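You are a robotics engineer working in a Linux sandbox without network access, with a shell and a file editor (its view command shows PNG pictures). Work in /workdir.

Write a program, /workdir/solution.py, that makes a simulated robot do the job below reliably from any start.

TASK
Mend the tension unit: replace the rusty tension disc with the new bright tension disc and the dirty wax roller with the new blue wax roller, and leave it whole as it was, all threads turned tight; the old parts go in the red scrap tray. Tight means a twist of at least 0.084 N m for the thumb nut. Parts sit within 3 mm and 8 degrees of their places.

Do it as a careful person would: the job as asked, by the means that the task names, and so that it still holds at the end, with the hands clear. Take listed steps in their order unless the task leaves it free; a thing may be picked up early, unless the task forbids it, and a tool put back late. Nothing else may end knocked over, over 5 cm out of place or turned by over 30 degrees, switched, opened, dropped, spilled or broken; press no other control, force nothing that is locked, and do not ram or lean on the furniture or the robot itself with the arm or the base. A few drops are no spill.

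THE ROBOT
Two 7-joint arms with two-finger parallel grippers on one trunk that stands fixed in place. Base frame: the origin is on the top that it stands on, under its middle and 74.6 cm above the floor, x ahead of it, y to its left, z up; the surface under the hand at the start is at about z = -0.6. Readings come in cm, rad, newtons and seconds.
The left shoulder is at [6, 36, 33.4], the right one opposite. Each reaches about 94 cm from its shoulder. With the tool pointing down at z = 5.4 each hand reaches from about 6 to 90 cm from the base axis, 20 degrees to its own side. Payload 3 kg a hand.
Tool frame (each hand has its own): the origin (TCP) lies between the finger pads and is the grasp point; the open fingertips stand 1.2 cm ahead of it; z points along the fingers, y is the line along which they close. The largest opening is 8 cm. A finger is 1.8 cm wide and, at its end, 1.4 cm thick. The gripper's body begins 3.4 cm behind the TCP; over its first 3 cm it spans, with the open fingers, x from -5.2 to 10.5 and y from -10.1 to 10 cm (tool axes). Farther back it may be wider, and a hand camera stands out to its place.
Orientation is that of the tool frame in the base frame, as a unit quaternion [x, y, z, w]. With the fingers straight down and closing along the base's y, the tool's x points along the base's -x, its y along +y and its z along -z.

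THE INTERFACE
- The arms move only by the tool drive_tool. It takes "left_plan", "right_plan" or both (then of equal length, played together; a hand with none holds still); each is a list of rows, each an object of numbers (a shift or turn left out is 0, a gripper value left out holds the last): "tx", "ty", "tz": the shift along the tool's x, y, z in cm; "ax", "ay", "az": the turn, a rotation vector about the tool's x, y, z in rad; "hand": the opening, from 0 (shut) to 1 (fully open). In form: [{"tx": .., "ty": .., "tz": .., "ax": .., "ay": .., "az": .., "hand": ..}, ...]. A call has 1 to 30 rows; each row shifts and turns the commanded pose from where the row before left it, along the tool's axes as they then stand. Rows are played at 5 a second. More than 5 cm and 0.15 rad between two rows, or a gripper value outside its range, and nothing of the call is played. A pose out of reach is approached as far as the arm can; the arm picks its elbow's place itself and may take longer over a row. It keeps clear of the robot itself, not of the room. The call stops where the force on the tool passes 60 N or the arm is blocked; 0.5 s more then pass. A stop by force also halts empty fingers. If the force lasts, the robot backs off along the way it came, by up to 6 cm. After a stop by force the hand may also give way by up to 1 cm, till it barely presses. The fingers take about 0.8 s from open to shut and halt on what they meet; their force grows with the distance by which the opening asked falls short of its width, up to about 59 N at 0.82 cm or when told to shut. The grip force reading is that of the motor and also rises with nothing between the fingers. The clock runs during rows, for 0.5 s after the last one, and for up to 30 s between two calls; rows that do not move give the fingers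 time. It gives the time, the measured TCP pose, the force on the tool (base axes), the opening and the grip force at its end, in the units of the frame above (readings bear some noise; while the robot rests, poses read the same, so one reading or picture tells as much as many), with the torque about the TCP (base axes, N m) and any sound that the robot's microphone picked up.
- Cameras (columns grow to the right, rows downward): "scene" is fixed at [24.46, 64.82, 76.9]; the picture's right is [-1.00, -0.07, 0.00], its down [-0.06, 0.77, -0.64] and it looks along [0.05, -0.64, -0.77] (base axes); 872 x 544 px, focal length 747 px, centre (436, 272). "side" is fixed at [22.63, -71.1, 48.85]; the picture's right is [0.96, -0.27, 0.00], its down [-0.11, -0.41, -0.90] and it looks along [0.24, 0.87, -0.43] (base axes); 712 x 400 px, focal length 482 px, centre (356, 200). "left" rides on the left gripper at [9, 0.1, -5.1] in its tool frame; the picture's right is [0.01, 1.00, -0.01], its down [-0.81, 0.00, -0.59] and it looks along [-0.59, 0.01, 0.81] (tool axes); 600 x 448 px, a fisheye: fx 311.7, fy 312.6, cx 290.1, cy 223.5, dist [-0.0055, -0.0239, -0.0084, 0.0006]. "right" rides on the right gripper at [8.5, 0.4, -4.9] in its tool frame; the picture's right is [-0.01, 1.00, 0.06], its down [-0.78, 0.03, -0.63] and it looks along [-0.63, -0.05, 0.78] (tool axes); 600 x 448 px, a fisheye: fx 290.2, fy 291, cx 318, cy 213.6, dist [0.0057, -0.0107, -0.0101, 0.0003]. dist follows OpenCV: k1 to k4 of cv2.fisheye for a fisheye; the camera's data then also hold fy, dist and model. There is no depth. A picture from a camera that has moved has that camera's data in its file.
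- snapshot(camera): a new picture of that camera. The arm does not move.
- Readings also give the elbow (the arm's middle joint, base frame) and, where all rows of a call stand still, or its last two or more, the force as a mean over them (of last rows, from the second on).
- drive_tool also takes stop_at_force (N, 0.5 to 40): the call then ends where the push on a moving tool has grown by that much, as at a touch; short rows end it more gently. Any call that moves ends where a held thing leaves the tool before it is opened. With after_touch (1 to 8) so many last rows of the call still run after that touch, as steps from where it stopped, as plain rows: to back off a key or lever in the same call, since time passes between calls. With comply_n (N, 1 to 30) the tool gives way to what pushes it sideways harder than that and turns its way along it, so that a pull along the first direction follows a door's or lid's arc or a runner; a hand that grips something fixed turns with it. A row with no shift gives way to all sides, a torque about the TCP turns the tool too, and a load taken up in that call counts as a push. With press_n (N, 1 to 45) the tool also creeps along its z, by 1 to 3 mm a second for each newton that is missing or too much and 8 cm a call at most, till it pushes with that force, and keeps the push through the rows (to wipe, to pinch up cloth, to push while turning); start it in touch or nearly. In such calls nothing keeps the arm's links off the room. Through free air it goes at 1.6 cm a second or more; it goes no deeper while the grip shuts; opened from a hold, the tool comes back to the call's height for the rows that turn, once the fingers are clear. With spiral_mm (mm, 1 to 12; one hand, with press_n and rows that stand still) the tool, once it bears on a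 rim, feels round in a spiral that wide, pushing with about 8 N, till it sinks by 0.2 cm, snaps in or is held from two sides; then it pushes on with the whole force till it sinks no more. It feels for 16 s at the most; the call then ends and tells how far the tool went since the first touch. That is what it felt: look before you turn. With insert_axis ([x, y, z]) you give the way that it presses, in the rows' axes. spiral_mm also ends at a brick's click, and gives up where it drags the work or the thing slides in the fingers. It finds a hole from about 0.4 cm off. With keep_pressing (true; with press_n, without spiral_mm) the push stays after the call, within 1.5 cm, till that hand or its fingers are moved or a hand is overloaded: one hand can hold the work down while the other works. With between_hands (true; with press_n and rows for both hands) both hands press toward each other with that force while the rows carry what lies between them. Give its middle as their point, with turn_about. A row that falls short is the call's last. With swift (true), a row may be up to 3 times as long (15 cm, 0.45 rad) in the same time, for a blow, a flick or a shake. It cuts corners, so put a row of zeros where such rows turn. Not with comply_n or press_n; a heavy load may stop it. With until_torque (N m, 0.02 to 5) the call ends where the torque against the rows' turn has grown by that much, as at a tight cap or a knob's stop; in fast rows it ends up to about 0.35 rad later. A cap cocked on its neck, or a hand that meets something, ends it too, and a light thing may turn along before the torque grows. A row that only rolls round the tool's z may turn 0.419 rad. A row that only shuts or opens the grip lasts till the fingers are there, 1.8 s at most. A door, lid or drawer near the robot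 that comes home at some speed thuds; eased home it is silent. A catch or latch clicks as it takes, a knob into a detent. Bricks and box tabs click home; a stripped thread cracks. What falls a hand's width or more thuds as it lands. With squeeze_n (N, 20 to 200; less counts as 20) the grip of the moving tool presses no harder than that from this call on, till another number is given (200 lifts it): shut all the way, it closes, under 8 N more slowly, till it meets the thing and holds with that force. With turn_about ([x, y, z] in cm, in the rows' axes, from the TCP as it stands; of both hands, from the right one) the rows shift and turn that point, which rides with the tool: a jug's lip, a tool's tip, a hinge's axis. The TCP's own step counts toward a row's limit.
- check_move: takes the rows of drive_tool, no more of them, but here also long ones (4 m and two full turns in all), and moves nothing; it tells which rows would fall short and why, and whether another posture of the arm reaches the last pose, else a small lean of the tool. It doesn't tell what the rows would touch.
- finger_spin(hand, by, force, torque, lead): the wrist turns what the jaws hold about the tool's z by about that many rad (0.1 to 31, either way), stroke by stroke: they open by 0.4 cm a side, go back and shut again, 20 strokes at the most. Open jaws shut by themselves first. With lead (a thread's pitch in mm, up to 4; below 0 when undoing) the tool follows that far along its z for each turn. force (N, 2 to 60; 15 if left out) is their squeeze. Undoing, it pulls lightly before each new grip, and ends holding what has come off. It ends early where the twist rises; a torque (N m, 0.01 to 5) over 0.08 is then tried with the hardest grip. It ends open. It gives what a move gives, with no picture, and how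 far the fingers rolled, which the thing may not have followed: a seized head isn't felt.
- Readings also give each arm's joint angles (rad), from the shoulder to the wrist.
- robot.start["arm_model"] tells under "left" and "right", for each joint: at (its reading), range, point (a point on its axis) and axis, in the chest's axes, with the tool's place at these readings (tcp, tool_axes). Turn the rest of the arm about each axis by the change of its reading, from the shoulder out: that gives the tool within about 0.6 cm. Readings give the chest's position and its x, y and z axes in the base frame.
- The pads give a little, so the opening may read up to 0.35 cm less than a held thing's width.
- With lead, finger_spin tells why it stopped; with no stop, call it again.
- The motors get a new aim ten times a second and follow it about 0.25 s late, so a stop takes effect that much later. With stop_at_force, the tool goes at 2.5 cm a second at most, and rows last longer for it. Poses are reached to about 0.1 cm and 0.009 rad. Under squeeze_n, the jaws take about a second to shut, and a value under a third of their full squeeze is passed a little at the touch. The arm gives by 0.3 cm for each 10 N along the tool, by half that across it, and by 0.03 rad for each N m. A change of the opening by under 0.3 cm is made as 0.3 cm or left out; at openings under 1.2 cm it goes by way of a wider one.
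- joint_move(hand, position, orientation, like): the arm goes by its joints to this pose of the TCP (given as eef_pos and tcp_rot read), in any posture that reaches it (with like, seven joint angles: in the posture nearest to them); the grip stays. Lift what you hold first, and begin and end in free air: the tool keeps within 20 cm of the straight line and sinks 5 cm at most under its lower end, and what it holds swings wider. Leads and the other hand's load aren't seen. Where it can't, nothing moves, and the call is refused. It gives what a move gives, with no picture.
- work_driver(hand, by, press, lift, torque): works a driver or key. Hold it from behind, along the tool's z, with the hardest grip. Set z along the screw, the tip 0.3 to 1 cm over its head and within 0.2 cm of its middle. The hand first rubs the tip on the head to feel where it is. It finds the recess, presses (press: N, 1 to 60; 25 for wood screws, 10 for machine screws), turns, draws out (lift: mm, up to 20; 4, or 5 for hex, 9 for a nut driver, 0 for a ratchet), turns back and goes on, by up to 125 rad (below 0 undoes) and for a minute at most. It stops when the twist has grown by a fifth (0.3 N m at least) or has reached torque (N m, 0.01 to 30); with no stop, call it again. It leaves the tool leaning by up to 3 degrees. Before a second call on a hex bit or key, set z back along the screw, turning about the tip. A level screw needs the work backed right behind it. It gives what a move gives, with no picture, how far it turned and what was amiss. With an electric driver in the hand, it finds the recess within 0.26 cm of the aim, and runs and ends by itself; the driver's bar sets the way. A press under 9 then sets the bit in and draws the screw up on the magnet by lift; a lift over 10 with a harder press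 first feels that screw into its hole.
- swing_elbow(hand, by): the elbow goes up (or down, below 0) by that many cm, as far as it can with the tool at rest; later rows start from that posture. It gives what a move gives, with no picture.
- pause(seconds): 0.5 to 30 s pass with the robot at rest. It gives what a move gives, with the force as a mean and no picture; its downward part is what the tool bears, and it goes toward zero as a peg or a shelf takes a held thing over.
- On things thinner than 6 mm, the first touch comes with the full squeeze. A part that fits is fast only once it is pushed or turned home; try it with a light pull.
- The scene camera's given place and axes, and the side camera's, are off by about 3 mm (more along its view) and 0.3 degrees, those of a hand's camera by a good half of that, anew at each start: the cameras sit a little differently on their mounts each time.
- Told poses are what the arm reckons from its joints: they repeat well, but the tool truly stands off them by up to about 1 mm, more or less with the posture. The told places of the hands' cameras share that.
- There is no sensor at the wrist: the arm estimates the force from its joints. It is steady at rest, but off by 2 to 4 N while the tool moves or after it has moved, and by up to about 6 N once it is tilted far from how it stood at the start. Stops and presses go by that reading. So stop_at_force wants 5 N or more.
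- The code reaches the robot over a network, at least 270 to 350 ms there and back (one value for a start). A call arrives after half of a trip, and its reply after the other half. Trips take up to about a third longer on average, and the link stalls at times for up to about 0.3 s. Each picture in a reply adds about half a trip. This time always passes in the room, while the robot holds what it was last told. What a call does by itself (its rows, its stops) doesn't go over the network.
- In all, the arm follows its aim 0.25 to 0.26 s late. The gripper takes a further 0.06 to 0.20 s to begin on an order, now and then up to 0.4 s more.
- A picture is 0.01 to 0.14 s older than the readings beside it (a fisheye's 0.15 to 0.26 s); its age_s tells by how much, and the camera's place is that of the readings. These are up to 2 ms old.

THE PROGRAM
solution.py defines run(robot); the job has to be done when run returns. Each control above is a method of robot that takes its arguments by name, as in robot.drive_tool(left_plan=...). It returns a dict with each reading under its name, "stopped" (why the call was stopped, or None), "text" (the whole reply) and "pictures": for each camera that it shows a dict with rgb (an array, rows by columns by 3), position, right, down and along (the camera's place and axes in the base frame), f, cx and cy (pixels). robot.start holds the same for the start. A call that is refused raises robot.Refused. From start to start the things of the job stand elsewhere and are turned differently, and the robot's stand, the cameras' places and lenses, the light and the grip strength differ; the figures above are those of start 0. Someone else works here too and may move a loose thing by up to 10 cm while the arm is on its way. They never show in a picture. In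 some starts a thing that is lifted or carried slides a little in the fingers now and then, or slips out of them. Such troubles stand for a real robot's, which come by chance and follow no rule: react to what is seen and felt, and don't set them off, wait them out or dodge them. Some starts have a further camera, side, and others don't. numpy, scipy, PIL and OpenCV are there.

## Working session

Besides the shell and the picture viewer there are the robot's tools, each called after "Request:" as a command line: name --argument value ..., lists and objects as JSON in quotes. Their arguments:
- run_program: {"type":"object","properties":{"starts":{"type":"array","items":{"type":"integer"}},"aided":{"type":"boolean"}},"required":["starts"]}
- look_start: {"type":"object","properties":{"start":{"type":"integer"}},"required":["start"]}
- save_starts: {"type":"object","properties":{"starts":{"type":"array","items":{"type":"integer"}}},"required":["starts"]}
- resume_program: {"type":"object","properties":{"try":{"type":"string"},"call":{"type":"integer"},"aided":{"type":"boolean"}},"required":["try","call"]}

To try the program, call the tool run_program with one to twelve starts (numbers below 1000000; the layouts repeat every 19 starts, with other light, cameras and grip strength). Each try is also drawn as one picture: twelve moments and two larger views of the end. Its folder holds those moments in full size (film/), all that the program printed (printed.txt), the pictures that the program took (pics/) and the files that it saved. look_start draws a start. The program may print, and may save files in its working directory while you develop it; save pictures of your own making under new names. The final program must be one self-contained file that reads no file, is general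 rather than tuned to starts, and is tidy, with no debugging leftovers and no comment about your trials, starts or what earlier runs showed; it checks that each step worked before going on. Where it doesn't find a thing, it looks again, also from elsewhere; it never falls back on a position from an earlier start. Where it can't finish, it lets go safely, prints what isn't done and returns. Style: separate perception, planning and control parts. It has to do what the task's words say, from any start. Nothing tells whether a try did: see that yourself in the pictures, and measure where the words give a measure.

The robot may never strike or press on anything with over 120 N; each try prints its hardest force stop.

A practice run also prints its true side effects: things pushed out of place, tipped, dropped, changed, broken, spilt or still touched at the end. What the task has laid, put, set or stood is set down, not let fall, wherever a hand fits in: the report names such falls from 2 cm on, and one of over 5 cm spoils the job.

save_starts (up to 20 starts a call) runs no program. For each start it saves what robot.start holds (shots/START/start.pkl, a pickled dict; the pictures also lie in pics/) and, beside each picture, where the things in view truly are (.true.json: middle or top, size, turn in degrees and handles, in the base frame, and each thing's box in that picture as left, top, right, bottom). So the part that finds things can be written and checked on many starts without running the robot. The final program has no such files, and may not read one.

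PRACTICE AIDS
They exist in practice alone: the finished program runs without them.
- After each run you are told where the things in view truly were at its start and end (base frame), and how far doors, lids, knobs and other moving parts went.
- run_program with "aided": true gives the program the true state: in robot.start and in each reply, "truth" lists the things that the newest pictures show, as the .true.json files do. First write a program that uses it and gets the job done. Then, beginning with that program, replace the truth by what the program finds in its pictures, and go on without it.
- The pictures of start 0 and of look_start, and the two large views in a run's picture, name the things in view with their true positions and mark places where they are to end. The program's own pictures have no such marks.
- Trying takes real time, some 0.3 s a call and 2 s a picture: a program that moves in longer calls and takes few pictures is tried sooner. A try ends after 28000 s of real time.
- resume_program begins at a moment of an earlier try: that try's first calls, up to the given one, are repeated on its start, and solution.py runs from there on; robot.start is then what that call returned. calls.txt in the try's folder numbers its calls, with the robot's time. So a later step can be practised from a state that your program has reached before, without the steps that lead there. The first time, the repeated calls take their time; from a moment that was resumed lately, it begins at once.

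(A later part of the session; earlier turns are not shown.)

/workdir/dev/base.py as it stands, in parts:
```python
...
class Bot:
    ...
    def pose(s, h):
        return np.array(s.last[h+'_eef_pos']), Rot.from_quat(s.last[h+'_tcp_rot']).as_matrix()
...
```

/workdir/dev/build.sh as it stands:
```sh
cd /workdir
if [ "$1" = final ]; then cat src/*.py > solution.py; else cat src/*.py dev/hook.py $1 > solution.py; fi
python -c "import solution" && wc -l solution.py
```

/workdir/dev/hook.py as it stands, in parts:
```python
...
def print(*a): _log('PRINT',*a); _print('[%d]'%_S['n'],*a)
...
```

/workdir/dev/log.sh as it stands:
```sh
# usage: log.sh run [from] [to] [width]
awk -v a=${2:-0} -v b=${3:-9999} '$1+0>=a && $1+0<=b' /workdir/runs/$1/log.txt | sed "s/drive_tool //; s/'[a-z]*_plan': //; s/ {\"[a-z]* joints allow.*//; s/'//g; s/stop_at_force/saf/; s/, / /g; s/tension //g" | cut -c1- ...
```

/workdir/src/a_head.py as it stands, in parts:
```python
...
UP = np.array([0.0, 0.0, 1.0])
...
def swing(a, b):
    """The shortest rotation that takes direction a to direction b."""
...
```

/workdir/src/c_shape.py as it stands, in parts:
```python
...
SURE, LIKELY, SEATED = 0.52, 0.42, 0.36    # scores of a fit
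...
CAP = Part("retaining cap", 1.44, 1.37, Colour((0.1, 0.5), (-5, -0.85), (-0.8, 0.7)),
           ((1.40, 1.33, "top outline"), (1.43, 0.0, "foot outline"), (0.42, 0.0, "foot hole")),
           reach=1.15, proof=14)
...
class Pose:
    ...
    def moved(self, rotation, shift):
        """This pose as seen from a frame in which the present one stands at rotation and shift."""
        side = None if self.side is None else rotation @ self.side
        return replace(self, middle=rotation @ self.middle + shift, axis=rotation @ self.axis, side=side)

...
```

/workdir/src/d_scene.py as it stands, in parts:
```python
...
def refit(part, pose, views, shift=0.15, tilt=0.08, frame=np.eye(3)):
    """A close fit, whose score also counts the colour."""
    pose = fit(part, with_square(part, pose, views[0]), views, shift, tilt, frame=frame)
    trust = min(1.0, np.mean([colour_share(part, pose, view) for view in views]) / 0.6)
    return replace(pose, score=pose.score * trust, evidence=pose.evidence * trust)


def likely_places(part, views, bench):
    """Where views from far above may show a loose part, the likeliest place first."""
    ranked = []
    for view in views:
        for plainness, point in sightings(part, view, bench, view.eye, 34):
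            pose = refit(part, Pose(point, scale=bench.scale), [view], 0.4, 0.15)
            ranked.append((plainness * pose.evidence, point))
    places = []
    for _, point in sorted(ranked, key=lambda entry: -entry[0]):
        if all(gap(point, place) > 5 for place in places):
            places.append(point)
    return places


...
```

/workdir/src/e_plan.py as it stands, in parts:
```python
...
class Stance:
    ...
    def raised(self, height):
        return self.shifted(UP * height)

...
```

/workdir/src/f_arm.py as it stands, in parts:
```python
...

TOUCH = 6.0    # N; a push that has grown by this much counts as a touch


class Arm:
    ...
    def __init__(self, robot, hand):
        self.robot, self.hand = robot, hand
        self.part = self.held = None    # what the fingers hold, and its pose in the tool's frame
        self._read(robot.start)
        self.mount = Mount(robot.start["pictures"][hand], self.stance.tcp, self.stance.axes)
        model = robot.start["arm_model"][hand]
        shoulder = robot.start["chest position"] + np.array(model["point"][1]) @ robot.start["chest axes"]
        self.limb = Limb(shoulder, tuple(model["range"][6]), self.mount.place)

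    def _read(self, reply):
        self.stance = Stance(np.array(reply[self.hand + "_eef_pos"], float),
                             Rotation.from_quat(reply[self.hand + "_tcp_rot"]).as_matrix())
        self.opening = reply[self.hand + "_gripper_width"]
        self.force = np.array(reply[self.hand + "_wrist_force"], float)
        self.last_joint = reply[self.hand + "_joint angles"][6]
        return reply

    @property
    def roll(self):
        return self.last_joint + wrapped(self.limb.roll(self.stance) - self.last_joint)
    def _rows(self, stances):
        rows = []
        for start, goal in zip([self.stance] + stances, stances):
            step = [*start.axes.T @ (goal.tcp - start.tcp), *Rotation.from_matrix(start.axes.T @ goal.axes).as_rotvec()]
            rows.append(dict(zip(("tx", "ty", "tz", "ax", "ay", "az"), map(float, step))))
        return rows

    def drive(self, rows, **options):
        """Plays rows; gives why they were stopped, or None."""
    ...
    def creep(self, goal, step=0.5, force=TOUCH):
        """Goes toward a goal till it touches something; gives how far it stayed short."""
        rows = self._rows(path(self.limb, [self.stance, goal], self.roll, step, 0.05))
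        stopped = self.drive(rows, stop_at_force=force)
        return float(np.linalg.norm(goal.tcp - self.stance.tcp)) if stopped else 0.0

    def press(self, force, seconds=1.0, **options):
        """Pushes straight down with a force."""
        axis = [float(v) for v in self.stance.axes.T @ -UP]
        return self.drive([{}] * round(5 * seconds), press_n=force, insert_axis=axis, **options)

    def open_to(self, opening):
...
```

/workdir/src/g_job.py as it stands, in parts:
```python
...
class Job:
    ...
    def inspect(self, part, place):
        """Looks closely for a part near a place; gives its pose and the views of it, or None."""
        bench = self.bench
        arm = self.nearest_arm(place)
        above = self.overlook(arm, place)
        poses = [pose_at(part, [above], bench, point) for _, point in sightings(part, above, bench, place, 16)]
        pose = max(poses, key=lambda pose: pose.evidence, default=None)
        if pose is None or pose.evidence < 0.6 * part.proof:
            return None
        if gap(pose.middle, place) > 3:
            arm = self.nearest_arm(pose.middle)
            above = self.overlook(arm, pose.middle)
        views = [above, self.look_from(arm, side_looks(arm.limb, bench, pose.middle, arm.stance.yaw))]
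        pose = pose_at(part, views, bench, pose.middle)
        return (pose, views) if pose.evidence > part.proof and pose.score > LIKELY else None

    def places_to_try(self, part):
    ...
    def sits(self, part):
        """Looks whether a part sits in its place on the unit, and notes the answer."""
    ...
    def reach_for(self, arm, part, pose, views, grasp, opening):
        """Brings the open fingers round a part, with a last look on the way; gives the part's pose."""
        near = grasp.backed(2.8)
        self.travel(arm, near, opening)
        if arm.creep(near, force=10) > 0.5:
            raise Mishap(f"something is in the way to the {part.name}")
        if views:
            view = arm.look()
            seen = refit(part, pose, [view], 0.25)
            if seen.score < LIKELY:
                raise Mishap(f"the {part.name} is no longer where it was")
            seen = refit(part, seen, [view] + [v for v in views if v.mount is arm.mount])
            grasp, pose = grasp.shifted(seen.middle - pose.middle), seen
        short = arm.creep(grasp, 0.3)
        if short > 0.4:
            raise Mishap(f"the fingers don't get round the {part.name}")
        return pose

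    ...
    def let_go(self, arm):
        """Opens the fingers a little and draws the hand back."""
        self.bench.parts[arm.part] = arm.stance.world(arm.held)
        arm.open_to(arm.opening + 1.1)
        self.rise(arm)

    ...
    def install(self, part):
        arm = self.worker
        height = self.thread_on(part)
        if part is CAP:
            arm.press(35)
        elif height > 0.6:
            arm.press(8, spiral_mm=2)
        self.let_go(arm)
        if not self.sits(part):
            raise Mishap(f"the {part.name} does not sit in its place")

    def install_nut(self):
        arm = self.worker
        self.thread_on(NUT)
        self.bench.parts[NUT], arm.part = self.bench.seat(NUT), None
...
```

View /workdir/runs/012_start20/film.png

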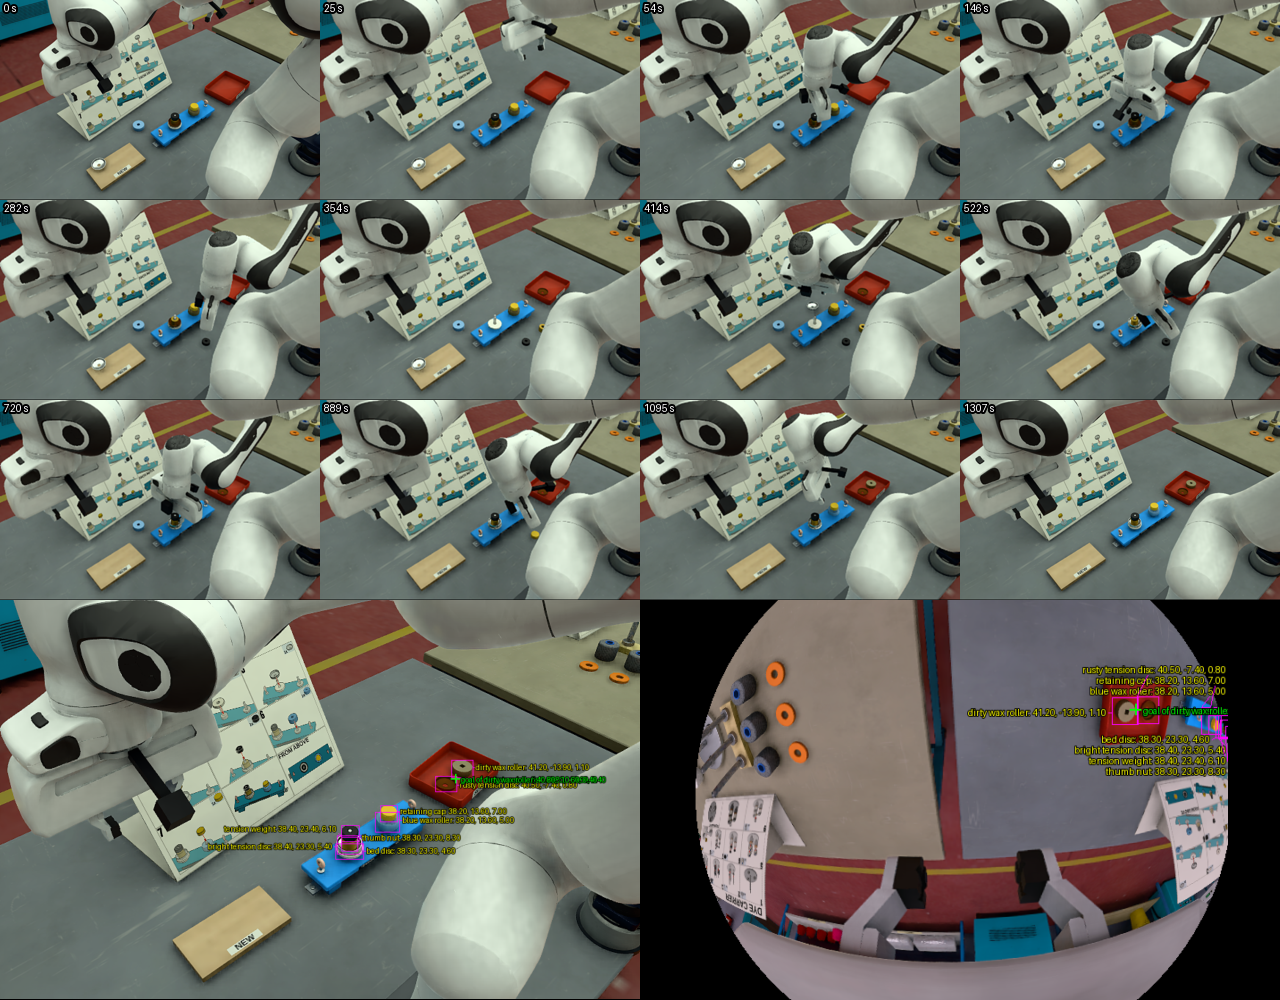

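```bash
cd /workdir && grep -n "heard" runs/012_start20/log.txt | sed "s/drive_tool //; s/'[a-z]*_plan': //; s/stopped in row.*{/ STOP {/" | cut -c1-160 | head -40; sh dev/log.sh 012_start20 194 199 200; grep -n "cap" runs/00[2-9]*/printed.txt | cut -c1-200 | head -20
```

```text
270:198   736    . r {8} [38.21, 13.52, 10.03] F [1.3, -0.7, 0.7] Tz 0.09 w 2.85 q7 0.12  {'heard': 'pop'}
406:297   921   . r {5, 'stop_at_force': 6.0} [38.16, 13.6, 7.56] F [3.2, 0.8, 0.4] Tz 0.19 w 2.85 q7 0.197  STOP {'heard': 'snap'}
435:314   949      . r {7} [38.12, 13.61, 9.88] F [2.5, 0.5, 1.1] Tz 0.11 w 2.85 q7 0.143  {'heard': 'pop'}
444:323   961   . r {5, 'stop_at_force': 6.0} [38.13, 13.55, 7.66] F [4.1, 1.8, -0.3] Tz 0.24 w 2.85 q7 0.171  STOP {'heard': 'snap'}
449:326   966   . r {2} [38.21, 13.67, 7.42] F [2.9, -0.8, 1.5] Tz 0.17 w 3.95 q7 0.175  {'heard': 'pop'}
482:349  1002   . r {5, 'stop_at_force': 6.0} [38.11, 13.51, 7.67] F [2.3, 0.4, 1.3] Tz 0.32 w 2.85 q7 0.178  STOP {'heard': 'snap'}
487:352  1008   . r {2} [38.21, 13.64, 7.43] F [1.2, -0.2, 1.1] Tz 0.14 w 3.95 q7 0.175  {'heard': 'pop'}
520:375  1043   . r {5, 'stop_at_force': 6.0} [38.16, 13.6, 7.64] F [2.5, -0.6, 2.4] Tz 0.18 w 2.85 q7 0.171  STOP {'heard': 'snap'}
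525:378  1049   . r {2} [38.23, 13.73, 7.45] F [1.4, 0.3, 0.9] Tz 0.21 w 3.95 q7 0.175  {'heard': 'pop'}
558:401  1085   . r {5, 'stop_at_force': 6.0} [38.15, 13.59, 7.66] F [1.9, 2.5, 0.2] Tz 0.11 w 2.85 q7 0.169  STOP {'heard': 'snap'}
563:404  1090   . r {2} [38.24, 13.68, 7.42] F [2.5, -0.1, 2.0] Tz 0.24 w 3.95 q7 0.175  {'heard': 'pop'}
596:427  1125   . r {5, 'stop_at_force': 6.0} [38.14, 13.52, 7.63] F [4.0, 0.4, 1.0] Tz 0.2 w 2.85 q7 0.143  STOP {'heard': 'snap'}
601:430  1131   . r {2} [38.21, 13.67, 7.36] F [2.7, -0.1, 0.0] Tz 0.13 w 3.95 q7 0.154  {'heard': 'pop'}
634:453  1167   . r {5, 'stop_at_force': 6.0} [38.12, 13.55, 7.65] F [1.8, -0.5, 0.8] Tz 0.31 w 2.85 q7 0.154  STOP {'heard': 'snap'}
663:470  1197      . r {7} [38.16, 13.62, 9.99] F [2.3, -0.3, -0.4] Tz 0.01 w 2.85 q7 0.124  {'heard': 'pop'}
672:479  1209   . r {4, 'stop_at_force': 6.0} [38.14, 13.56, 7.59] F [0.3, 0.5, 1.5] Tz 0.12 w 2.85 q7 0.138  STOP {'heard': 'snap'}
677:482  1215   . r {2} [38.24, 13.68, 7.37] F [2.1, -1.0, 1.0] Tz 0.13 w 3.95 q7 0.143  {'heard': 'pop'}
710:505  1250   . r {5, 'stop_at_force': 6.0} [38.2, 13.61, 7.6] F [3.5, 1.5, -2.4] Tz 0.28 w 2.85 q7 0.143  STOP {'heard': 'snap'}
715:508  1256   . r {2} [38.27, 13.79, 7.28] F [1.6, -0.3, 0.5] Tz 0.15 w 3.95 q7 0.154  {'heard': 'pop'}
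748:531  1292   . r {5, 'stop_at_force': 6.0} [38.16, 13.56, 7.71] F [0.9, 0.4, -0.7] Tz 0.31 w 2.85 q7 0.136  STOP {'heard': 'snap'}
753:534  1298   . r {2} [38.27, 13.73, 7.43] F [2.6, -1.0, 2.2] Tz 0.14 w 3.95 q7 0.141  {'heard': 'pop'}
194   726     . r {7} [38.16 13.52 12.9] F [0.1 0.2 2.0] Tz 0.16 w 4.3 q7 0.093  
195   728     . r {6 saf: 10} [38.1 13.62 10.39] F [3.1 0.2 1.9] Tz 0.3 w 4.3 q7 0.11  
196   731     . r {10 saf: 6.0} [38.22 13.57 7.54] F [1.3 0.5 2.0] Tz 0.22 w 4.3 q7 0.129  
196   731    = reach_for  P([38.14 13.59  6.86] ax[0. 0. 1.] q0.00 e0) TRUE [38.2 13.6 6.8] t0 y-91.0 @196
197   733    . r {3 squeeze_n: 55} [38.17 13.6 7.56] F [0.6 1.7 1.8] Tz 0.29 w 2.85 q7 0.136  
197   733   > lift right
198   736    . r {8} [38.21 13.52 10.03] F [1.3 -0.7 0.7] Tz 0.09 w 2.85 q7 0.12  {heard: pop}
199   737    . r {3} [38.25 13.5 12.82] F [2.5 0.3 0.2] Tz 0.0 w 2.85 q7 0.101  
199   737  = pick  right TRUE [38.3 13.5 12.1] t0 y-91.0 @199
199   737  > lay_aside right
199   737   > set_down right
runs/002_start0/printed.txt:1:[{'name': 'bed disc', 'centre': [25.2, 17.2, 4.0], 'size': [4.8, 4.8, 0.7], 'yaw': -84.0, 'tilt': 0, 'foot_top_z': [3.6, 4.3]}, {'name': 'bright tension disc', 'centre': 
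runs/005_start0/printed.txt:98:    truth retaining cap [26.2, 7.6, 8.2] -84.0 0 [7.5, 8.9]
runs/005_start0/printed.txt:110:    truth retaining cap [38.0, -1.0, 0.1] -84.0 0 [-0.6, 0.7]
runs/006_start0/printed.txt:88:    truth retaining cap [26.3, 7.6, 7.1] -84.0 0 [6.4, 7.8]
runs/006_start0/printed.txt:93:    truth retaining cap [26.2, 7.6, 6.3] -84.0 0 [5.6, 7.0]
runs/006_start0/printed.txt:97:    truth retaining cap [26.2, 7.6, 6.3] -85.0 0 [5.6, 7.0]
runs/007_start0/printed.txt:68:    truth retaining cap [26.2, 7.6, 6.2] -83.0 0 [5.5, 6.9]
runs/007_start0/printed.txt:73:    truth retaining cap [26.2, 7.6, 6.2] -82.0 0 [5.5, 6.9]
runs/007_start0/printed.txt:78:    truth retaining cap [26.2, 7.6, 6.2] -82.0 0 [5.5, 6.9]
runs/007_start0/printed.txt:83:    truth retaining cap [26.2, 7.6, 6.2] -82.0 0 [5.5, 6.9]
runs/007_start0/printed.txt:88:    truth retaining cap [26.2, 7.6, 6.2] -82.0 0 [5.5, 6.9]
runs/007_start0/printed.txt:93:    truth retaining cap [26.2, 7.6, 6.2] -82.0 0 [5.5, 6.9]
runs/007_start0/printed.txt:98:    truth retaining cap [26.2, 7.6, 6.2] -82.0 0 [5.5, 6.9]
runs/007_start0/printed.txt:103:    truth retaining cap [26.2, 7.6, 6.2] -82.0 0 [5.5, 6.9]
runs/007_start0/printed.txt:108:    truth retaining cap [26.2, 7.6, 6.2] -82.0 0 [5.5, 6.9]
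runs/007_start0/printed.txt:113:    truth retaining cap [26.2, 7.6, 6.2] -82.0 0 [5.5, 6.9]
runs/009_start0/printed.txt:13:{'stopped': None, 'text': 'every row is in reach', 'every row is in reach': '', 'truth': [{'name': 'bed disc', 'centre': [25.2, 17.2, 4.0], 'size': [4.8, 4.8, 0.7], 'yaw
runs/009_start0/printed.txt:14:{'stopped': None, 'text': 'right hand would fall short: row 1, 2, 3 (row 1: the arm would meet the other arm; short by 17.5 cm and 0.0 rad; no clear posture reaches the 
```

```bash
cd /workdir && python - <<'EOF'
import re
p='src/f_arm.py'; s=open(p).read()
s=s.replace('''TOUCH = 6.0    # N; a push that has grown by this much counts as a touch
''','''TOUCH = 6.0    # N; a push that has grown by this much counts as a touch
GIVE = 0.04    # how far the arm and the work give for each newton
''')
s=s.replace('''        self.part = self.held = None    # what the fingers hold, and its pose in the tool's frame
''','''        self.part = self.held = None    # what the fingers hold, and its pose in the tool's frame
        self.snapped = False            # whether the last sound of the cap was that of its going home
''')
s=s.replace('''        self.last_joint = reply[self.hand + "_joint angles"][6]
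''','''        self.last_joint = reply[self.hand + "_joint angles"][6]
        sounds = str(reply.get("heard"))
        if "snap" in sounds or "pop" in sounds:
            self.snapped = sounds.rfind("snap") > sounds.rfind("pop")
''')
s=s.replace('''        """Pushes straight down with a force."""
        axis = [float(v) for v in self.stance.axes.T @ -UP]
        return self.drive([{}] * round(5 * seconds), press_n=force, insert_axis=axis, **options)
''','''        """Pushes straight down with a force, and takes the push off again."""
        axis = [float(v) for v in self.stance.axes.T @ -UP]
        self.drive([{}] * round(5 * seconds), press_n=force, insert_axis=axis, **options)
        self.drive(self._rows([self.stance.raised(GIVE * force * share) for share in (0.4, 0.7, 1.0)]))
''')
open(p,'w').write(s)

p='src/g_job.py'; s=open(p).read()
s=s.replace('''        if part is CAP:
            arm.press(35)
        elif height > 0.6:
            arm.press(8, spiral_mm=2)
        self.let_go(arm)
        if not self.sits(part):
''','''        if part is CAP:
            for force in (12, 20, 30, 40):
                if not arm.snapped:
                    arm.creep(arm.stance.raised(-height - 0.4 - GIVE * force), 0.15, force)
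            if not arm.snapped:
                arm.press(45)
        elif height > 0.6:
            arm.press(8, spiral_mm=2)
        self.let_go(arm)
        if not self.sits(part) or (part is CAP and not arm.snapped):
''')
s=s.replace('''        return (pose, views) if pose.evidence > part.proof and pose.score > LIKELY else None
''','''        return (levelled(pose), views) if pose.evidence > part.proof and pose.score > LIKELY else None
''')
s=s.replace('''            seen = refit(part, seen, [view] + [v for v in views if v.mount is arm.mount])
''','''            seen = levelled(refit(part, seen, [view] + [v for v in views if v.mount is arm.mount]))
''')
open(p,'w').write(s)

p='src/d_scene.py'; s=open(p).read()
s=s.replace('''def likely_places(''','''def levelled(pose):
    """The pose, exactly level if it is nearly so."""
    if np.sin(pose.tilt) > 0.07:
        return pose
    rotation = swing(pose.axis, UP * np.sign(pose.axis[2]))
    return pose.moved(rotation, pose.middle - rotation @ pose.middle)


def likely_places(''')
open(p,'w').write(s)
EOF
cat > dev/sum.py <<'EOF'
"""usage: sum.py run-prefix : one line per start with prints, sounds and in-hand surprises"""
import sys,glob,re
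for d in sorted(glob.glob('/workdir/runs/%s*'%sys.argv[1]),key=lambda d:int(d.split('start')[-1])):
    try: L=open(d+'/log.txt').read().splitlines()
    except: continue
    print('==',d.split('/')[-1],'layout',int(d.split('start')[-1])%19,'calls',L[-1][:10])
    for l in L:
        if 'PRINT' in l: print('  ',l[:3],l.split('PRINT')[1][:150])
        m=re.search(r"'heard': '([^']*)'",l)
        if m and m.group(1) not in ('pop','snap'): print('  ',l[:3],' heard',m.group(1))
        if 'Error' in l: print('  ',l[:200])
EOF
sh dev/build.sh
```

```text
1552 solution.py
```

Request:
run_program --starts '[21,22,23,24,25,26,27,28]' --aided true

```text
start 21: the program ran to its end; ended at 400 s after 115 calls; force stops 0; side effects: tu disc old is still touched; picture: runs/013_start21/film.png
truly, at the start (base frame, cm): bed disc middle [34.4, 9.9, 4.5], turned -92.0 degrees; bright tension disc middle [50.8, 34.9, 0.4], turned 107.0 degrees; tension weight middle [34.4, 9.9, 6.1], turned -92.0 degrees; blue wax roller middle [28.0, 5.6, 0.7], turned -132.0 degrees; thumb nut middle [34.4, 9.9, 8.2], turned -92.0 degrees; retaining cap middle [34.1, 0.0, 6.8], turned -92.0 degrees; rusty tension disc middle [34.4, 9.9, 5.4], turned -92.0 degrees; dirty wax roller middle [34.1, 0.0, 5.0], turned -92.0 degrees; scrap top [32.8, -24.7, 0.2], turned -86.0 degrees; leaflet middle [60.0, -8.3, 14.1], turned -84.0 degrees; red scrap tray middle [32.8, -24.7, 1.3], turned -86.0 degrees
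truly, at the end (base frame, cm): bed disc middle [34.4, 9.8, 4.5], turned -92.0 degrees; bright tension disc middle [50.8, 34.9, 0.4], turned 107.0 degrees; tension weight middle [19.3, 2.8, 0.9], turned -107.0 degrees; blue wax roller middle [28.0, 5.6, 0.7], turned -132.0 degrees; thumb nut middle [23.4, 14.7, 0.5], turned 132.0 degrees; retaining cap middle [34.1, 0.0, 6.8], turned -92.0 degrees; rusty tension disc middle [36.1, -44.9, 35.1], turned -152.0 degrees; dirty wax roller middle [34.1, 0.0, 5.0], turned -92.0 degrees; scrap top [32.8, -24.7, 0.2], turned -86.0 degrees; red scrap tray middle [32.8, -24.7, 1.3], turned -86.0 degrees
[78] Trying again: there is no room to put the rusty tension disc down.
[82] Trying again: there is no room to put the rusty tension disc down.
[86] Trying again: there is no room to put the rusty tension disc down.
[90] Trying again: there is no room to put the rusty tension disc down.
[94] Trying again: there is no room to put the rusty tension disc down.
[98] Trying again: there is no room to put the rusty tension disc down.
[102] Trying again: there is no room to put the rusty tension disc down.
[106] Trying again: there is no room to put the rusty tension disc down.
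[110] Trying again: there is no room to put the rusty tension disc down.
[114] Trying again: there is no room to put the rusty tension disc down.
[114] Stopped, as there is no room to put the rusty tension disc down. Not done: scrap the rusty disc; fit the new disc; put the weight back; screw the thumb nut tight; take the cap off; scrap the dirty roller; fit the new roller; press the cap back on.

start 22: the program ran to its end; ended at 438 s after 117 calls; force stops 0; side effects: tu disc old is still touched; picture: runs/013_start22/film.png
truly, at the start (base frame, cm): bed disc middle [36.0, 13.1, 4.1], turned -91.0 degrees; bright tension disc middle [17.5, 26.6, 0.2], turned -59.0 degrees; tension weight middle [36.0, 13.1, 5.6], turned -91.0 degrees; blue wax roller middle [46.5, 8.3, 0.5], turned -151.0 degrees; thumb nut middle [36.0, 13.1, 7.6], turned -91.0 degrees; retaining cap middle [35.8, 3.9, 6.3], turned -91.0 degrees; rusty tension disc middle [36.0, 13.1, 4.9], turned -91.0 degrees; dirty wax roller middle [35.8, 3.9, 4.6], turned -91.0 degrees; scrap top [36.4, -20.0, 0.2], turned -79.0 degrees; red scrap tray middle [36.4, -20.0, 1.4], turned -79.0 degrees; leaflet middle [63.4, 1.4, 12.7], turned -92.0 degrees
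truly, at the end (base frame, cm): bed disc middle [35.9, 13.1, 4.1], turned -91.0 degrees; bright tension disc middle [17.5, 26.6, 0.2], turned -59.0 degrees; tension weight middle [25.0, 4.1, 0.7], turned -136.0 degrees; blue wax roller middle [46.5, 8.3, 0.5], turned -151.0 degrees; thumb nut middle [25.0, 13.1, 0.3], turned 60.0 degrees; retaining cap middle [35.8, 3.9, 6.3], turned -91.0 degrees; rusty tension disc middle [35.8, -44.9, 35.2], turned -152.0 degrees; dirty wax roller middle [35.8, 3.9, 4.6], turned -91.0 degrees; scrap top [36.4, -20.0, 0.2], turned -79.0 degrees; red scrap tray middle [36.4, -20.0, 1.4], turned -79.0 degrees
[80] Trying again: there is no room to put the rusty tension disc down.
[84] Trying again: there is no room to put the rusty tension disc down.
[88] Trying again: there is no room to put the rusty tension disc down.
[92] Trying again: there is no room to put the rusty tension disc down.
[96] Trying again: there is no room to put the rusty tension disc down.
[100] Trying again: there is no room to put the rusty tension disc down.
[104] Trying again: there is no room to put the rusty tension disc down.
[108] Trying again: there is no room to put the rusty tension disc down.
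[112] Trying again: there is no room to put the rusty tension disc down.
[116] Trying again: there is no room to put the rusty tension disc down.
[116] Stopped, as there is no room to put the rusty tension disc down. Not done: scrap the rusty disc; fit the new disc; put the weight back; screw the thumb nut tight; take the cap off; scrap the dirty roller; fit the new roller; press the cap back on.

start 23: the program ran to its end; ended at 392 s after 95 calls; force stops 0; side effects: none; picture: runs/013_start23/film.png
truly, at the start (base frame, cm): bed disc middle [36.4, 18.9, 4.0], turned -97.0 degrees; bright tension disc middle [41.6, 50.1, 1.0], turned -149.0 degrees; tension weight middle [36.4, 18.9, 5.6], turned -97.0 degrees; blue wax roller middle [42.8, 21.1, 0.1], turned 70.0 degrees; thumb nut middle [36.4, 18.9, 7.8], turned -97.0 degrees; retaining cap middle [35.3, 8.9, 6.3], turned -97.0 degrees; rusty tension disc middle [36.4, 18.9, 4.9], turned -97.0 degrees; dirty wax roller middle [35.3, 8.9, 4.5], turned -97.0 degrees; scrap top [36.3, -14.8, -0.3], turned -105.0 degrees; leaflet middle [60.4, 20.1, 12.5], turned -93.0 degrees; red scrap tray middle [36.3, -14.8, 0.9], turned -105.0 degrees
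truly, at the end (base frame, cm): bed disc middle [36.4, 18.8, 4.0], turned -97.0 degrees; bright tension disc middle [41.6, 50.1, 1.0], turned -149.0 degrees; tension weight middle [25.3, 18.9, 0.3], turned -146.0 degrees; blue wax roller middle [42.8, 21.1, 0.1], turned 70.0 degrees; thumb nut middle [24.4, 9.9, -0.1], turned -120.0 degrees; retaining cap middle [35.3, 8.9, 6.3], turned -97.0 degrees; rusty tension disc middle [37.5, -10.7, 0.2], turned -112.0 degrees; dirty wax roller middle [35.3, 8.9, 4.5], turned -97.0 degrees; scrap top [36.3, -14.8, -0.3], turned -105.0 degrees
[94] Stopped, as no hand gets at the bright tension disc. Not done: fit the new disc; put the weight back; screw the thumb nut tight; take the cap off; scrap the dirty roller; fit the new roller; press the cap back on.

start 24: the program ran to its end; ended at 390 s after 116 calls; force stops 0; side effects: tu disc old is still touched; picture: runs/013_start24/film.png
truly, at the start (base frame, cm): bed disc middle [34.9, 16.1, 3.6], turned -89.0 degrees; bright tension disc middle [33.6, 31.0, 0.4], turned 47.0 degrees; tension weight middle [34.9, 16.1, 5.2], turned -89.0 degrees; blue wax roller middle [46.3, 40.3, -0.2], turned 166.0 degrees; thumb nut middle [34.9, 16.1, 7.3], turned -89.0 degrees; retaining cap middle [35.1, 6.5, 5.9], turned -89.0 degrees; rusty tension disc middle [34.9, 16.1, 4.5], turned -89.0 degrees; dirty wax roller middle [35.1, 6.5, 4.1], turned -89.0 degrees; scrap top [38.2, -19.3, -0.5], turned -76.0 degrees; leaflet middle [61.7, 4.8, 13.3], turned -77.0 degrees; red scrap tray middle [38.2, -19.3, 0.5], turned -76.0 degrees
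truly, at the end (base frame, cm): bed disc middle [34.9, 16.0, 3.6], turned -89.0 degrees; bright tension disc middle [33.6, 31.0, 0.4], turned 47.0 degrees; tension weight middle [23.8, 2.1, 0.1], turned -103.0 degrees; blue wax roller middle [46.3, 40.3, -0.2], turned 166.0 degrees; thumb nut middle [23.1, 10.8, -0.4], turned -136.0 degrees; retaining cap middle [35.1, 6.5, 5.9], turned -89.0 degrees; rusty tension disc middle [35.9, -45.1, 35.1], turned -149.0 degrees; dirty wax roller middle [35.1, 6.5, 4.1], turned -89.0 degrees; scrap top [38.2, -19.3, -0.5], turned -76.0 degrees; red scrap tray middle [38.2, -19.3, 0.5], turned -76.0 degrees
[79] Trying again: there is no room to put the rusty tension disc down.
[83] Trying again: there is no room to put the rusty tension disc down.
[87] Trying again: there is no room to put the rusty tension disc down.
[91] Trying again: there is no room to put the rusty tension disc down.
[95] Trying again: there is no room to put the rusty tension disc down.
[99] Trying again: there is no room to put the rusty tension disc down.
[103] Trying again: there is no room to put the rusty tension disc down.
[107] Trying again: there is no room to put the rusty tension disc down.
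[111] Trying again: there is no room to put the rusty tension disc down.
[115] Trying again: there is no room to put the rusty tension disc down.
[115] Stopped, as there is no room to put the rusty tension disc down. Not done: scrap the rusty disc; fit the new disc; put the weight back; screw the thumb nut tight; take the cap off; scrap the dirty roller; fit the new roller; press the cap back on.

start 25: the program ran to its end; ended at 424 s after 116 calls; force stops 0; side effects: tu disc old is still touched; picture: runs/013_start25/film.png
truly, at the start (base frame, cm): bed disc middle [40.0, 19.8, 3.6], turned -96.0 degrees; bright tension disc middle [27.7, 23.7, -0.5], turned 153.0 degrees; tension weight middle [40.0, 19.8, 5.2], turned -96.0 degrees; blue wax roller middle [47.9, 52.3, 0.9], turned -160.0 degrees; thumb nut middle [40.0, 19.8, 7.3], turned -96.0 degrees; retaining cap middle [39.0, 10.2, 5.9], turned -96.0 degrees; rusty tension disc middle [40.0, 19.8, 4.4], turned -96.0 degrees; dirty wax roller middle [39.0, 10.2, 4.1], turned -96.0 degrees; scrap top [37.3, -16.4, -0.6], turned -83.0 degrees; leaflet middle [63.3, 6.0, 12.3], turned -82.0 degrees; red scrap tray middle [37.3, -16.4, 0.5], turned -83.0 degrees
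truly, at the end (base frame, cm): bed disc middle [40.0, 19.7, 3.6], turned -96.0 degrees; bright tension disc middle [27.7, 23.7, -0.5], turned 153.0 degrees; tension weight middle [27.0, 4.7, 0.1], turned -111.0 degrees; blue wax roller middle [47.9, 52.3, 0.9], turned -160.0 degrees; thumb nut middle [27.9, 13.7, -0.4], turned 45.0 degrees; retaining cap middle [39.0, 10.2, 5.9], turned -96.0 degrees; rusty tension disc middle [36.1, -44.9, 35.1], turned -156.0 degrees; dirty wax roller middle [39.0, 10.2, 4.1], turned -96.0 degrees; scrap top [37.3, -16.4, -0.6], turned -83.0 degrees
[79] Trying again: there is no room to put the rusty tension disc down.
[83] Trying again: there is no room to put the rusty tension disc down.
[87] Trying again: there is no room to put the rusty tension disc down.
[91] Trying again: there is no room to put the rusty tension disc down.
[95] Trying again: there is no room to put the rusty tension disc down.
[99] Trying again: there is no room to put the rusty tension disc down.
[103] Trying again: there is no room to put the rusty tension disc down.
[107] Trying again: there is no room to put the rusty tension disc down.
[111] Trying again: there is no room to put the rusty tension disc down.
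[115] Trying again: there is no room to put the rusty tension disc down.
[115] Stopped, as there is no room to put the rusty tension disc down. Not done: scrap the rusty disc; fit the new disc; put the weight back; screw the thumb nut tight; take the cap off; scrap the dirty roller; fit the new roller; press the cap back on.

start 26: the program ran to its end; ended at 332 s after 71 calls; force stops 0; side effects: tu weight is still touched; picture: runs/013_start26/film.png
truly, at the start (base frame, cm): bed disc middle [34.4, 17.4, 4.5], turned -95.0 degrees; bright tension disc middle [24.4, 18.5, 0.3], turned 12.0 degrees; tension weight middle [34.4, 17.4, 6.1], turned -95.0 degrees; blue wax roller middle [32.2, 48.9, 1.2], turned -89.0 degrees; thumb nut middle [34.4, 17.4, 8.3], turned -95.0 degrees; retaining cap middle [33.5, 7.5, 6.8], turned -95.0 degrees; rusty tension disc middle [34.4, 17.4, 5.4], turned -95.0 degrees; dirty wax roller middle [33.5, 7.5, 5.0], turned -95.0 degrees; scrap top [33.0, -18.8, 0.2], turned -114.0 degrees; leaflet middle [58.0, 3.4, 12.7], turned -101.0 degrees; red scrap tray middle [33.0, -18.8, 1.4], turned -114.0 degrees
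truly, at the end (base frame, cm): bed disc middle [34.4, 17.4, 4.5], turned -91.0 degrees; bright tension disc middle [24.4, 18.5, 0.3], turned 12.0 degrees; tension weight middle [35.8, -45.0, 34.7], turned -155.0 degrees; blue wax roller middle [32.2, 48.9, 1.2], turned -89.0 degrees; thumb nut middle [22.5, 4.4, 0.4], turned -129.0 degrees; retaining cap middle [33.5, 7.5, 6.8], turned -95.0 degrees; rusty tension disc middle [34.4, 17.3, 5.4], turned -91.0 degrees; dirty wax roller middle [33.5, 7.5, 5.0], turned -95.0 degrees; scrap top [33.0, -18.8, 0.2], turned -114.0 degrees; red scrap tray middle [33.0, -18.8, 1.4], turned -114.0 degrees
[60] Trying again: there is no room to put the tension weight down.
[61] Trying again: there is no room to put the tension weight down.
[62] Trying again: there is no room to put the tension weight down.
[63] Trying again: there is no room to put the tension weight down.
[64] Trying again: there is no room to put the tension weight down.
[65] Trying again: there is no room to put the tension weight down.
[66] Trying again: there is no room to put the tension weight down.
[67] Trying again: there is no room to put the tension weight down.
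[68] Trying again: there is no room to put the tension weight down.
[69] Trying again: there is no room to put the tension weight down.
[69] Stopped, as there is no room to put the tension weight down. Not done: take the weight off; scrap the rusty disc; fit the new disc; put the weight back; screw the thumb nut tight; take the cap off; scrap the dirty roller; fit the new roller; press the cap back on.

start 27: the program ran to its end; ended at 454 s after 123 calls; force stops 0; side effects: none; picture: runs/013_start27/film.png
truly, at the start (base frame, cm): bed disc middle [36.6, 15.6, 4.4], turned -88.0 degrees; bright tension disc middle [22.8, 29.9, 0.2], turned -154.0 degrees; tension weight middle [36.6, 15.6, 6.0], turned -88.0 degrees; blue wax roller middle [47.1, 41.3, 0.5], turned 92.0 degrees; thumb nut middle [36.6, 15.6, 8.1], turned -88.0 degrees; retaining cap middle [37.0, 5.7, 6.7], turned -88.0 degrees; rusty tension disc middle [36.6, 15.6, 5.2], turned -88.0 degrees; dirty wax roller middle [37.0, 5.7, 4.8], turned -88.0 degrees; scrap top [38.1, -17.7, 0.0], turned -95.0 degrees; leaflet middle [63.7, 8.6, 14.0], turned -73.0 degrees; red scrap tray middle [38.1, -17.7, 1.1], turned -95.0 degrees
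truly, at the end (base frame, cm): bed disc middle [36.6, 15.6, 4.4], turned -88.0 degrees; bright tension disc middle [22.8, 29.9, 0.2], turned -154.0 degrees; tension weight middle [25.4, 6.6, 0.7], turned -117.0 degrees; blue wax roller middle [47.1, 41.3, 0.5], turned 92.0 degrees; thumb nut middle [25.7, 15.7, 0.3], turned 78.0 degrees; retaining cap middle [37.0, 5.7, 6.7], turned -88.0 degrees; rusty tension disc middle [39.8, -14.8, 0.5], turned -18.0 degrees; dirty wax roller middle [37.0, 5.7, 4.8], turned -88.0 degrees; scrap top [38.1, -17.7, 0.0], turned -95.0 degrees; leaflet middle [63.7, 8.6, 14.0], turned -73.0 degrees
[79] Trying again: there is no room to put the rusty tension disc down.
[83] Trying again: there is no room to put the rusty tension disc down.
[87] Trying again: there is no room to put the rusty tension disc down.
[91] Trying again: there is no room to put the rusty tension disc down.
[95] Trying again: there is no room to put the rusty tension disc down.
[99] Trying again: there is no room to put the rusty tension disc down.
[103] Trying again: there is no room to put the rusty tension disc down.
[121] Stopped, as no hand gets at the bright tension disc. Not done: fit the new disc; put the weight back; screw the thumb nut tight; take the cap off; scrap the dirty roller; fit the new roller; press the cap back on.
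Traceback (most recent call last):
  File "solution.py", line 1545, in run
    job=Job(_Spy(robot)); (globals().get('_experiment') or Job.run)(job)
                          ~~~~~~~~~~~~~~~~~~~~~~~~~~~~~~~~~~~~~~~~~^^^^^
  File "solution.py", line 1476, in run
    self.rest(arm)
    ~~~~~~~~~^^^^^
  File "solution.py", line 1119, in rest
    arm.move(arm.stance.at_least(CLEAR_HEIGHT), goal)
    ~~~~~~~~^^^^^^^^^^^^^^^^^^^^^^^^^^^^^^^^^^^^^^^^^
  File "solution.py", line 1052, in move
    raise Mishap(f"the {self.hand} hand did not get where it was sent ({stopped})")
<run_path>.Mishap: the right hand did not get where it was sent (None)

start 28: the program ran to its end; ended at 386 s after 116 calls; force stops 0; side effects: tu disc old is still touched; picture: runs/013_start28/film.png
truly, at the start (base frame, cm): bed disc middle [35.0, 10.4, 4.2], turned -89.0 degrees; bright tension disc middle [48.9, 32.5, 0.1], turned 13.0 degrees; tension weight middle [35.0, 10.4, 5.7], turned -89.0 degrees; blue wax roller middle [43.0, 21.4, 0.4], turned 102.0 degrees; thumb nut middle [35.0, 10.4, 7.8], turned -89.0 degrees; retaining cap middle [35.2, 0.7, 6.4], turned -89.0 degrees; rusty tension disc middle [35.0, 10.4, 5.0], turned -89.0 degrees; dirty wax roller middle [35.2, 0.7, 4.6], turned -89.0 degrees; scrap top [37.6, -22.1, 0.0], turned -75.0 degrees; leaflet middle [66.5, -3.9, 11.8], turned -87.0 degrees; red scrap tray middle [37.6, -22.1, 1.2], turned -75.0 degrees
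truly, at the end (base frame, cm): bed disc middle [35.1, 10.4, 4.2], turned -87.0 degrees; bright tension disc middle [48.9, 32.5, 0.1], turned 13.0 degrees; tension weight middle [24.0, 10.3, 0.6], turned -104.0 degrees; blue wax roller middle [43.0, 21.4, 0.4], turned 102.0 degrees; thumb nut middle [46.0, 10.3, 0.2], turned -102.0 degrees; retaining cap middle [35.2, 0.7, 6.4], turned -89.0 degrees; rusty tension disc middle [36.1, -45.0, 34.9], turned -144.0 degrees; dirty wax roller middle [35.2, 0.7, 4.6], turned -89.0 degrees; scrap top [37.6, -22.1, 0.0], turned -75.0 degrees; red scrap tray middle [37.6, -22.1, 1.2], turned -75.0 degrees
[79] Trying again: there is no room to put the rusty tension disc down.
[83] Trying again: there is no room to put the rusty tension disc down.
[87] Trying again: there is no room to put the rusty tension disc down.
[91] Trying again: there is no room to put the rusty tension disc down.
[95] Trying again: there is no room to put the rusty tension disc down.
[99] Trying again: there is no room to put the rusty tension disc down.
[103] Trying again: there is no room to put the rusty tension disc down.
[107] Trying again: there is no room to put the rusty tension disc down.
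[111] Trying again: there is no room to put the rusty tension disc down.
[115] Trying again: there is no room to put the rusty tension disc down.
[115] Stopped, as there is no room to put the rusty tension disc down. Not done: scrap the rusty disc; fit the new disc; put the weight back; screw the thumb nut tight; take the cap off; scrap the dirty roller; fit the new roller; press the cap back on.
```

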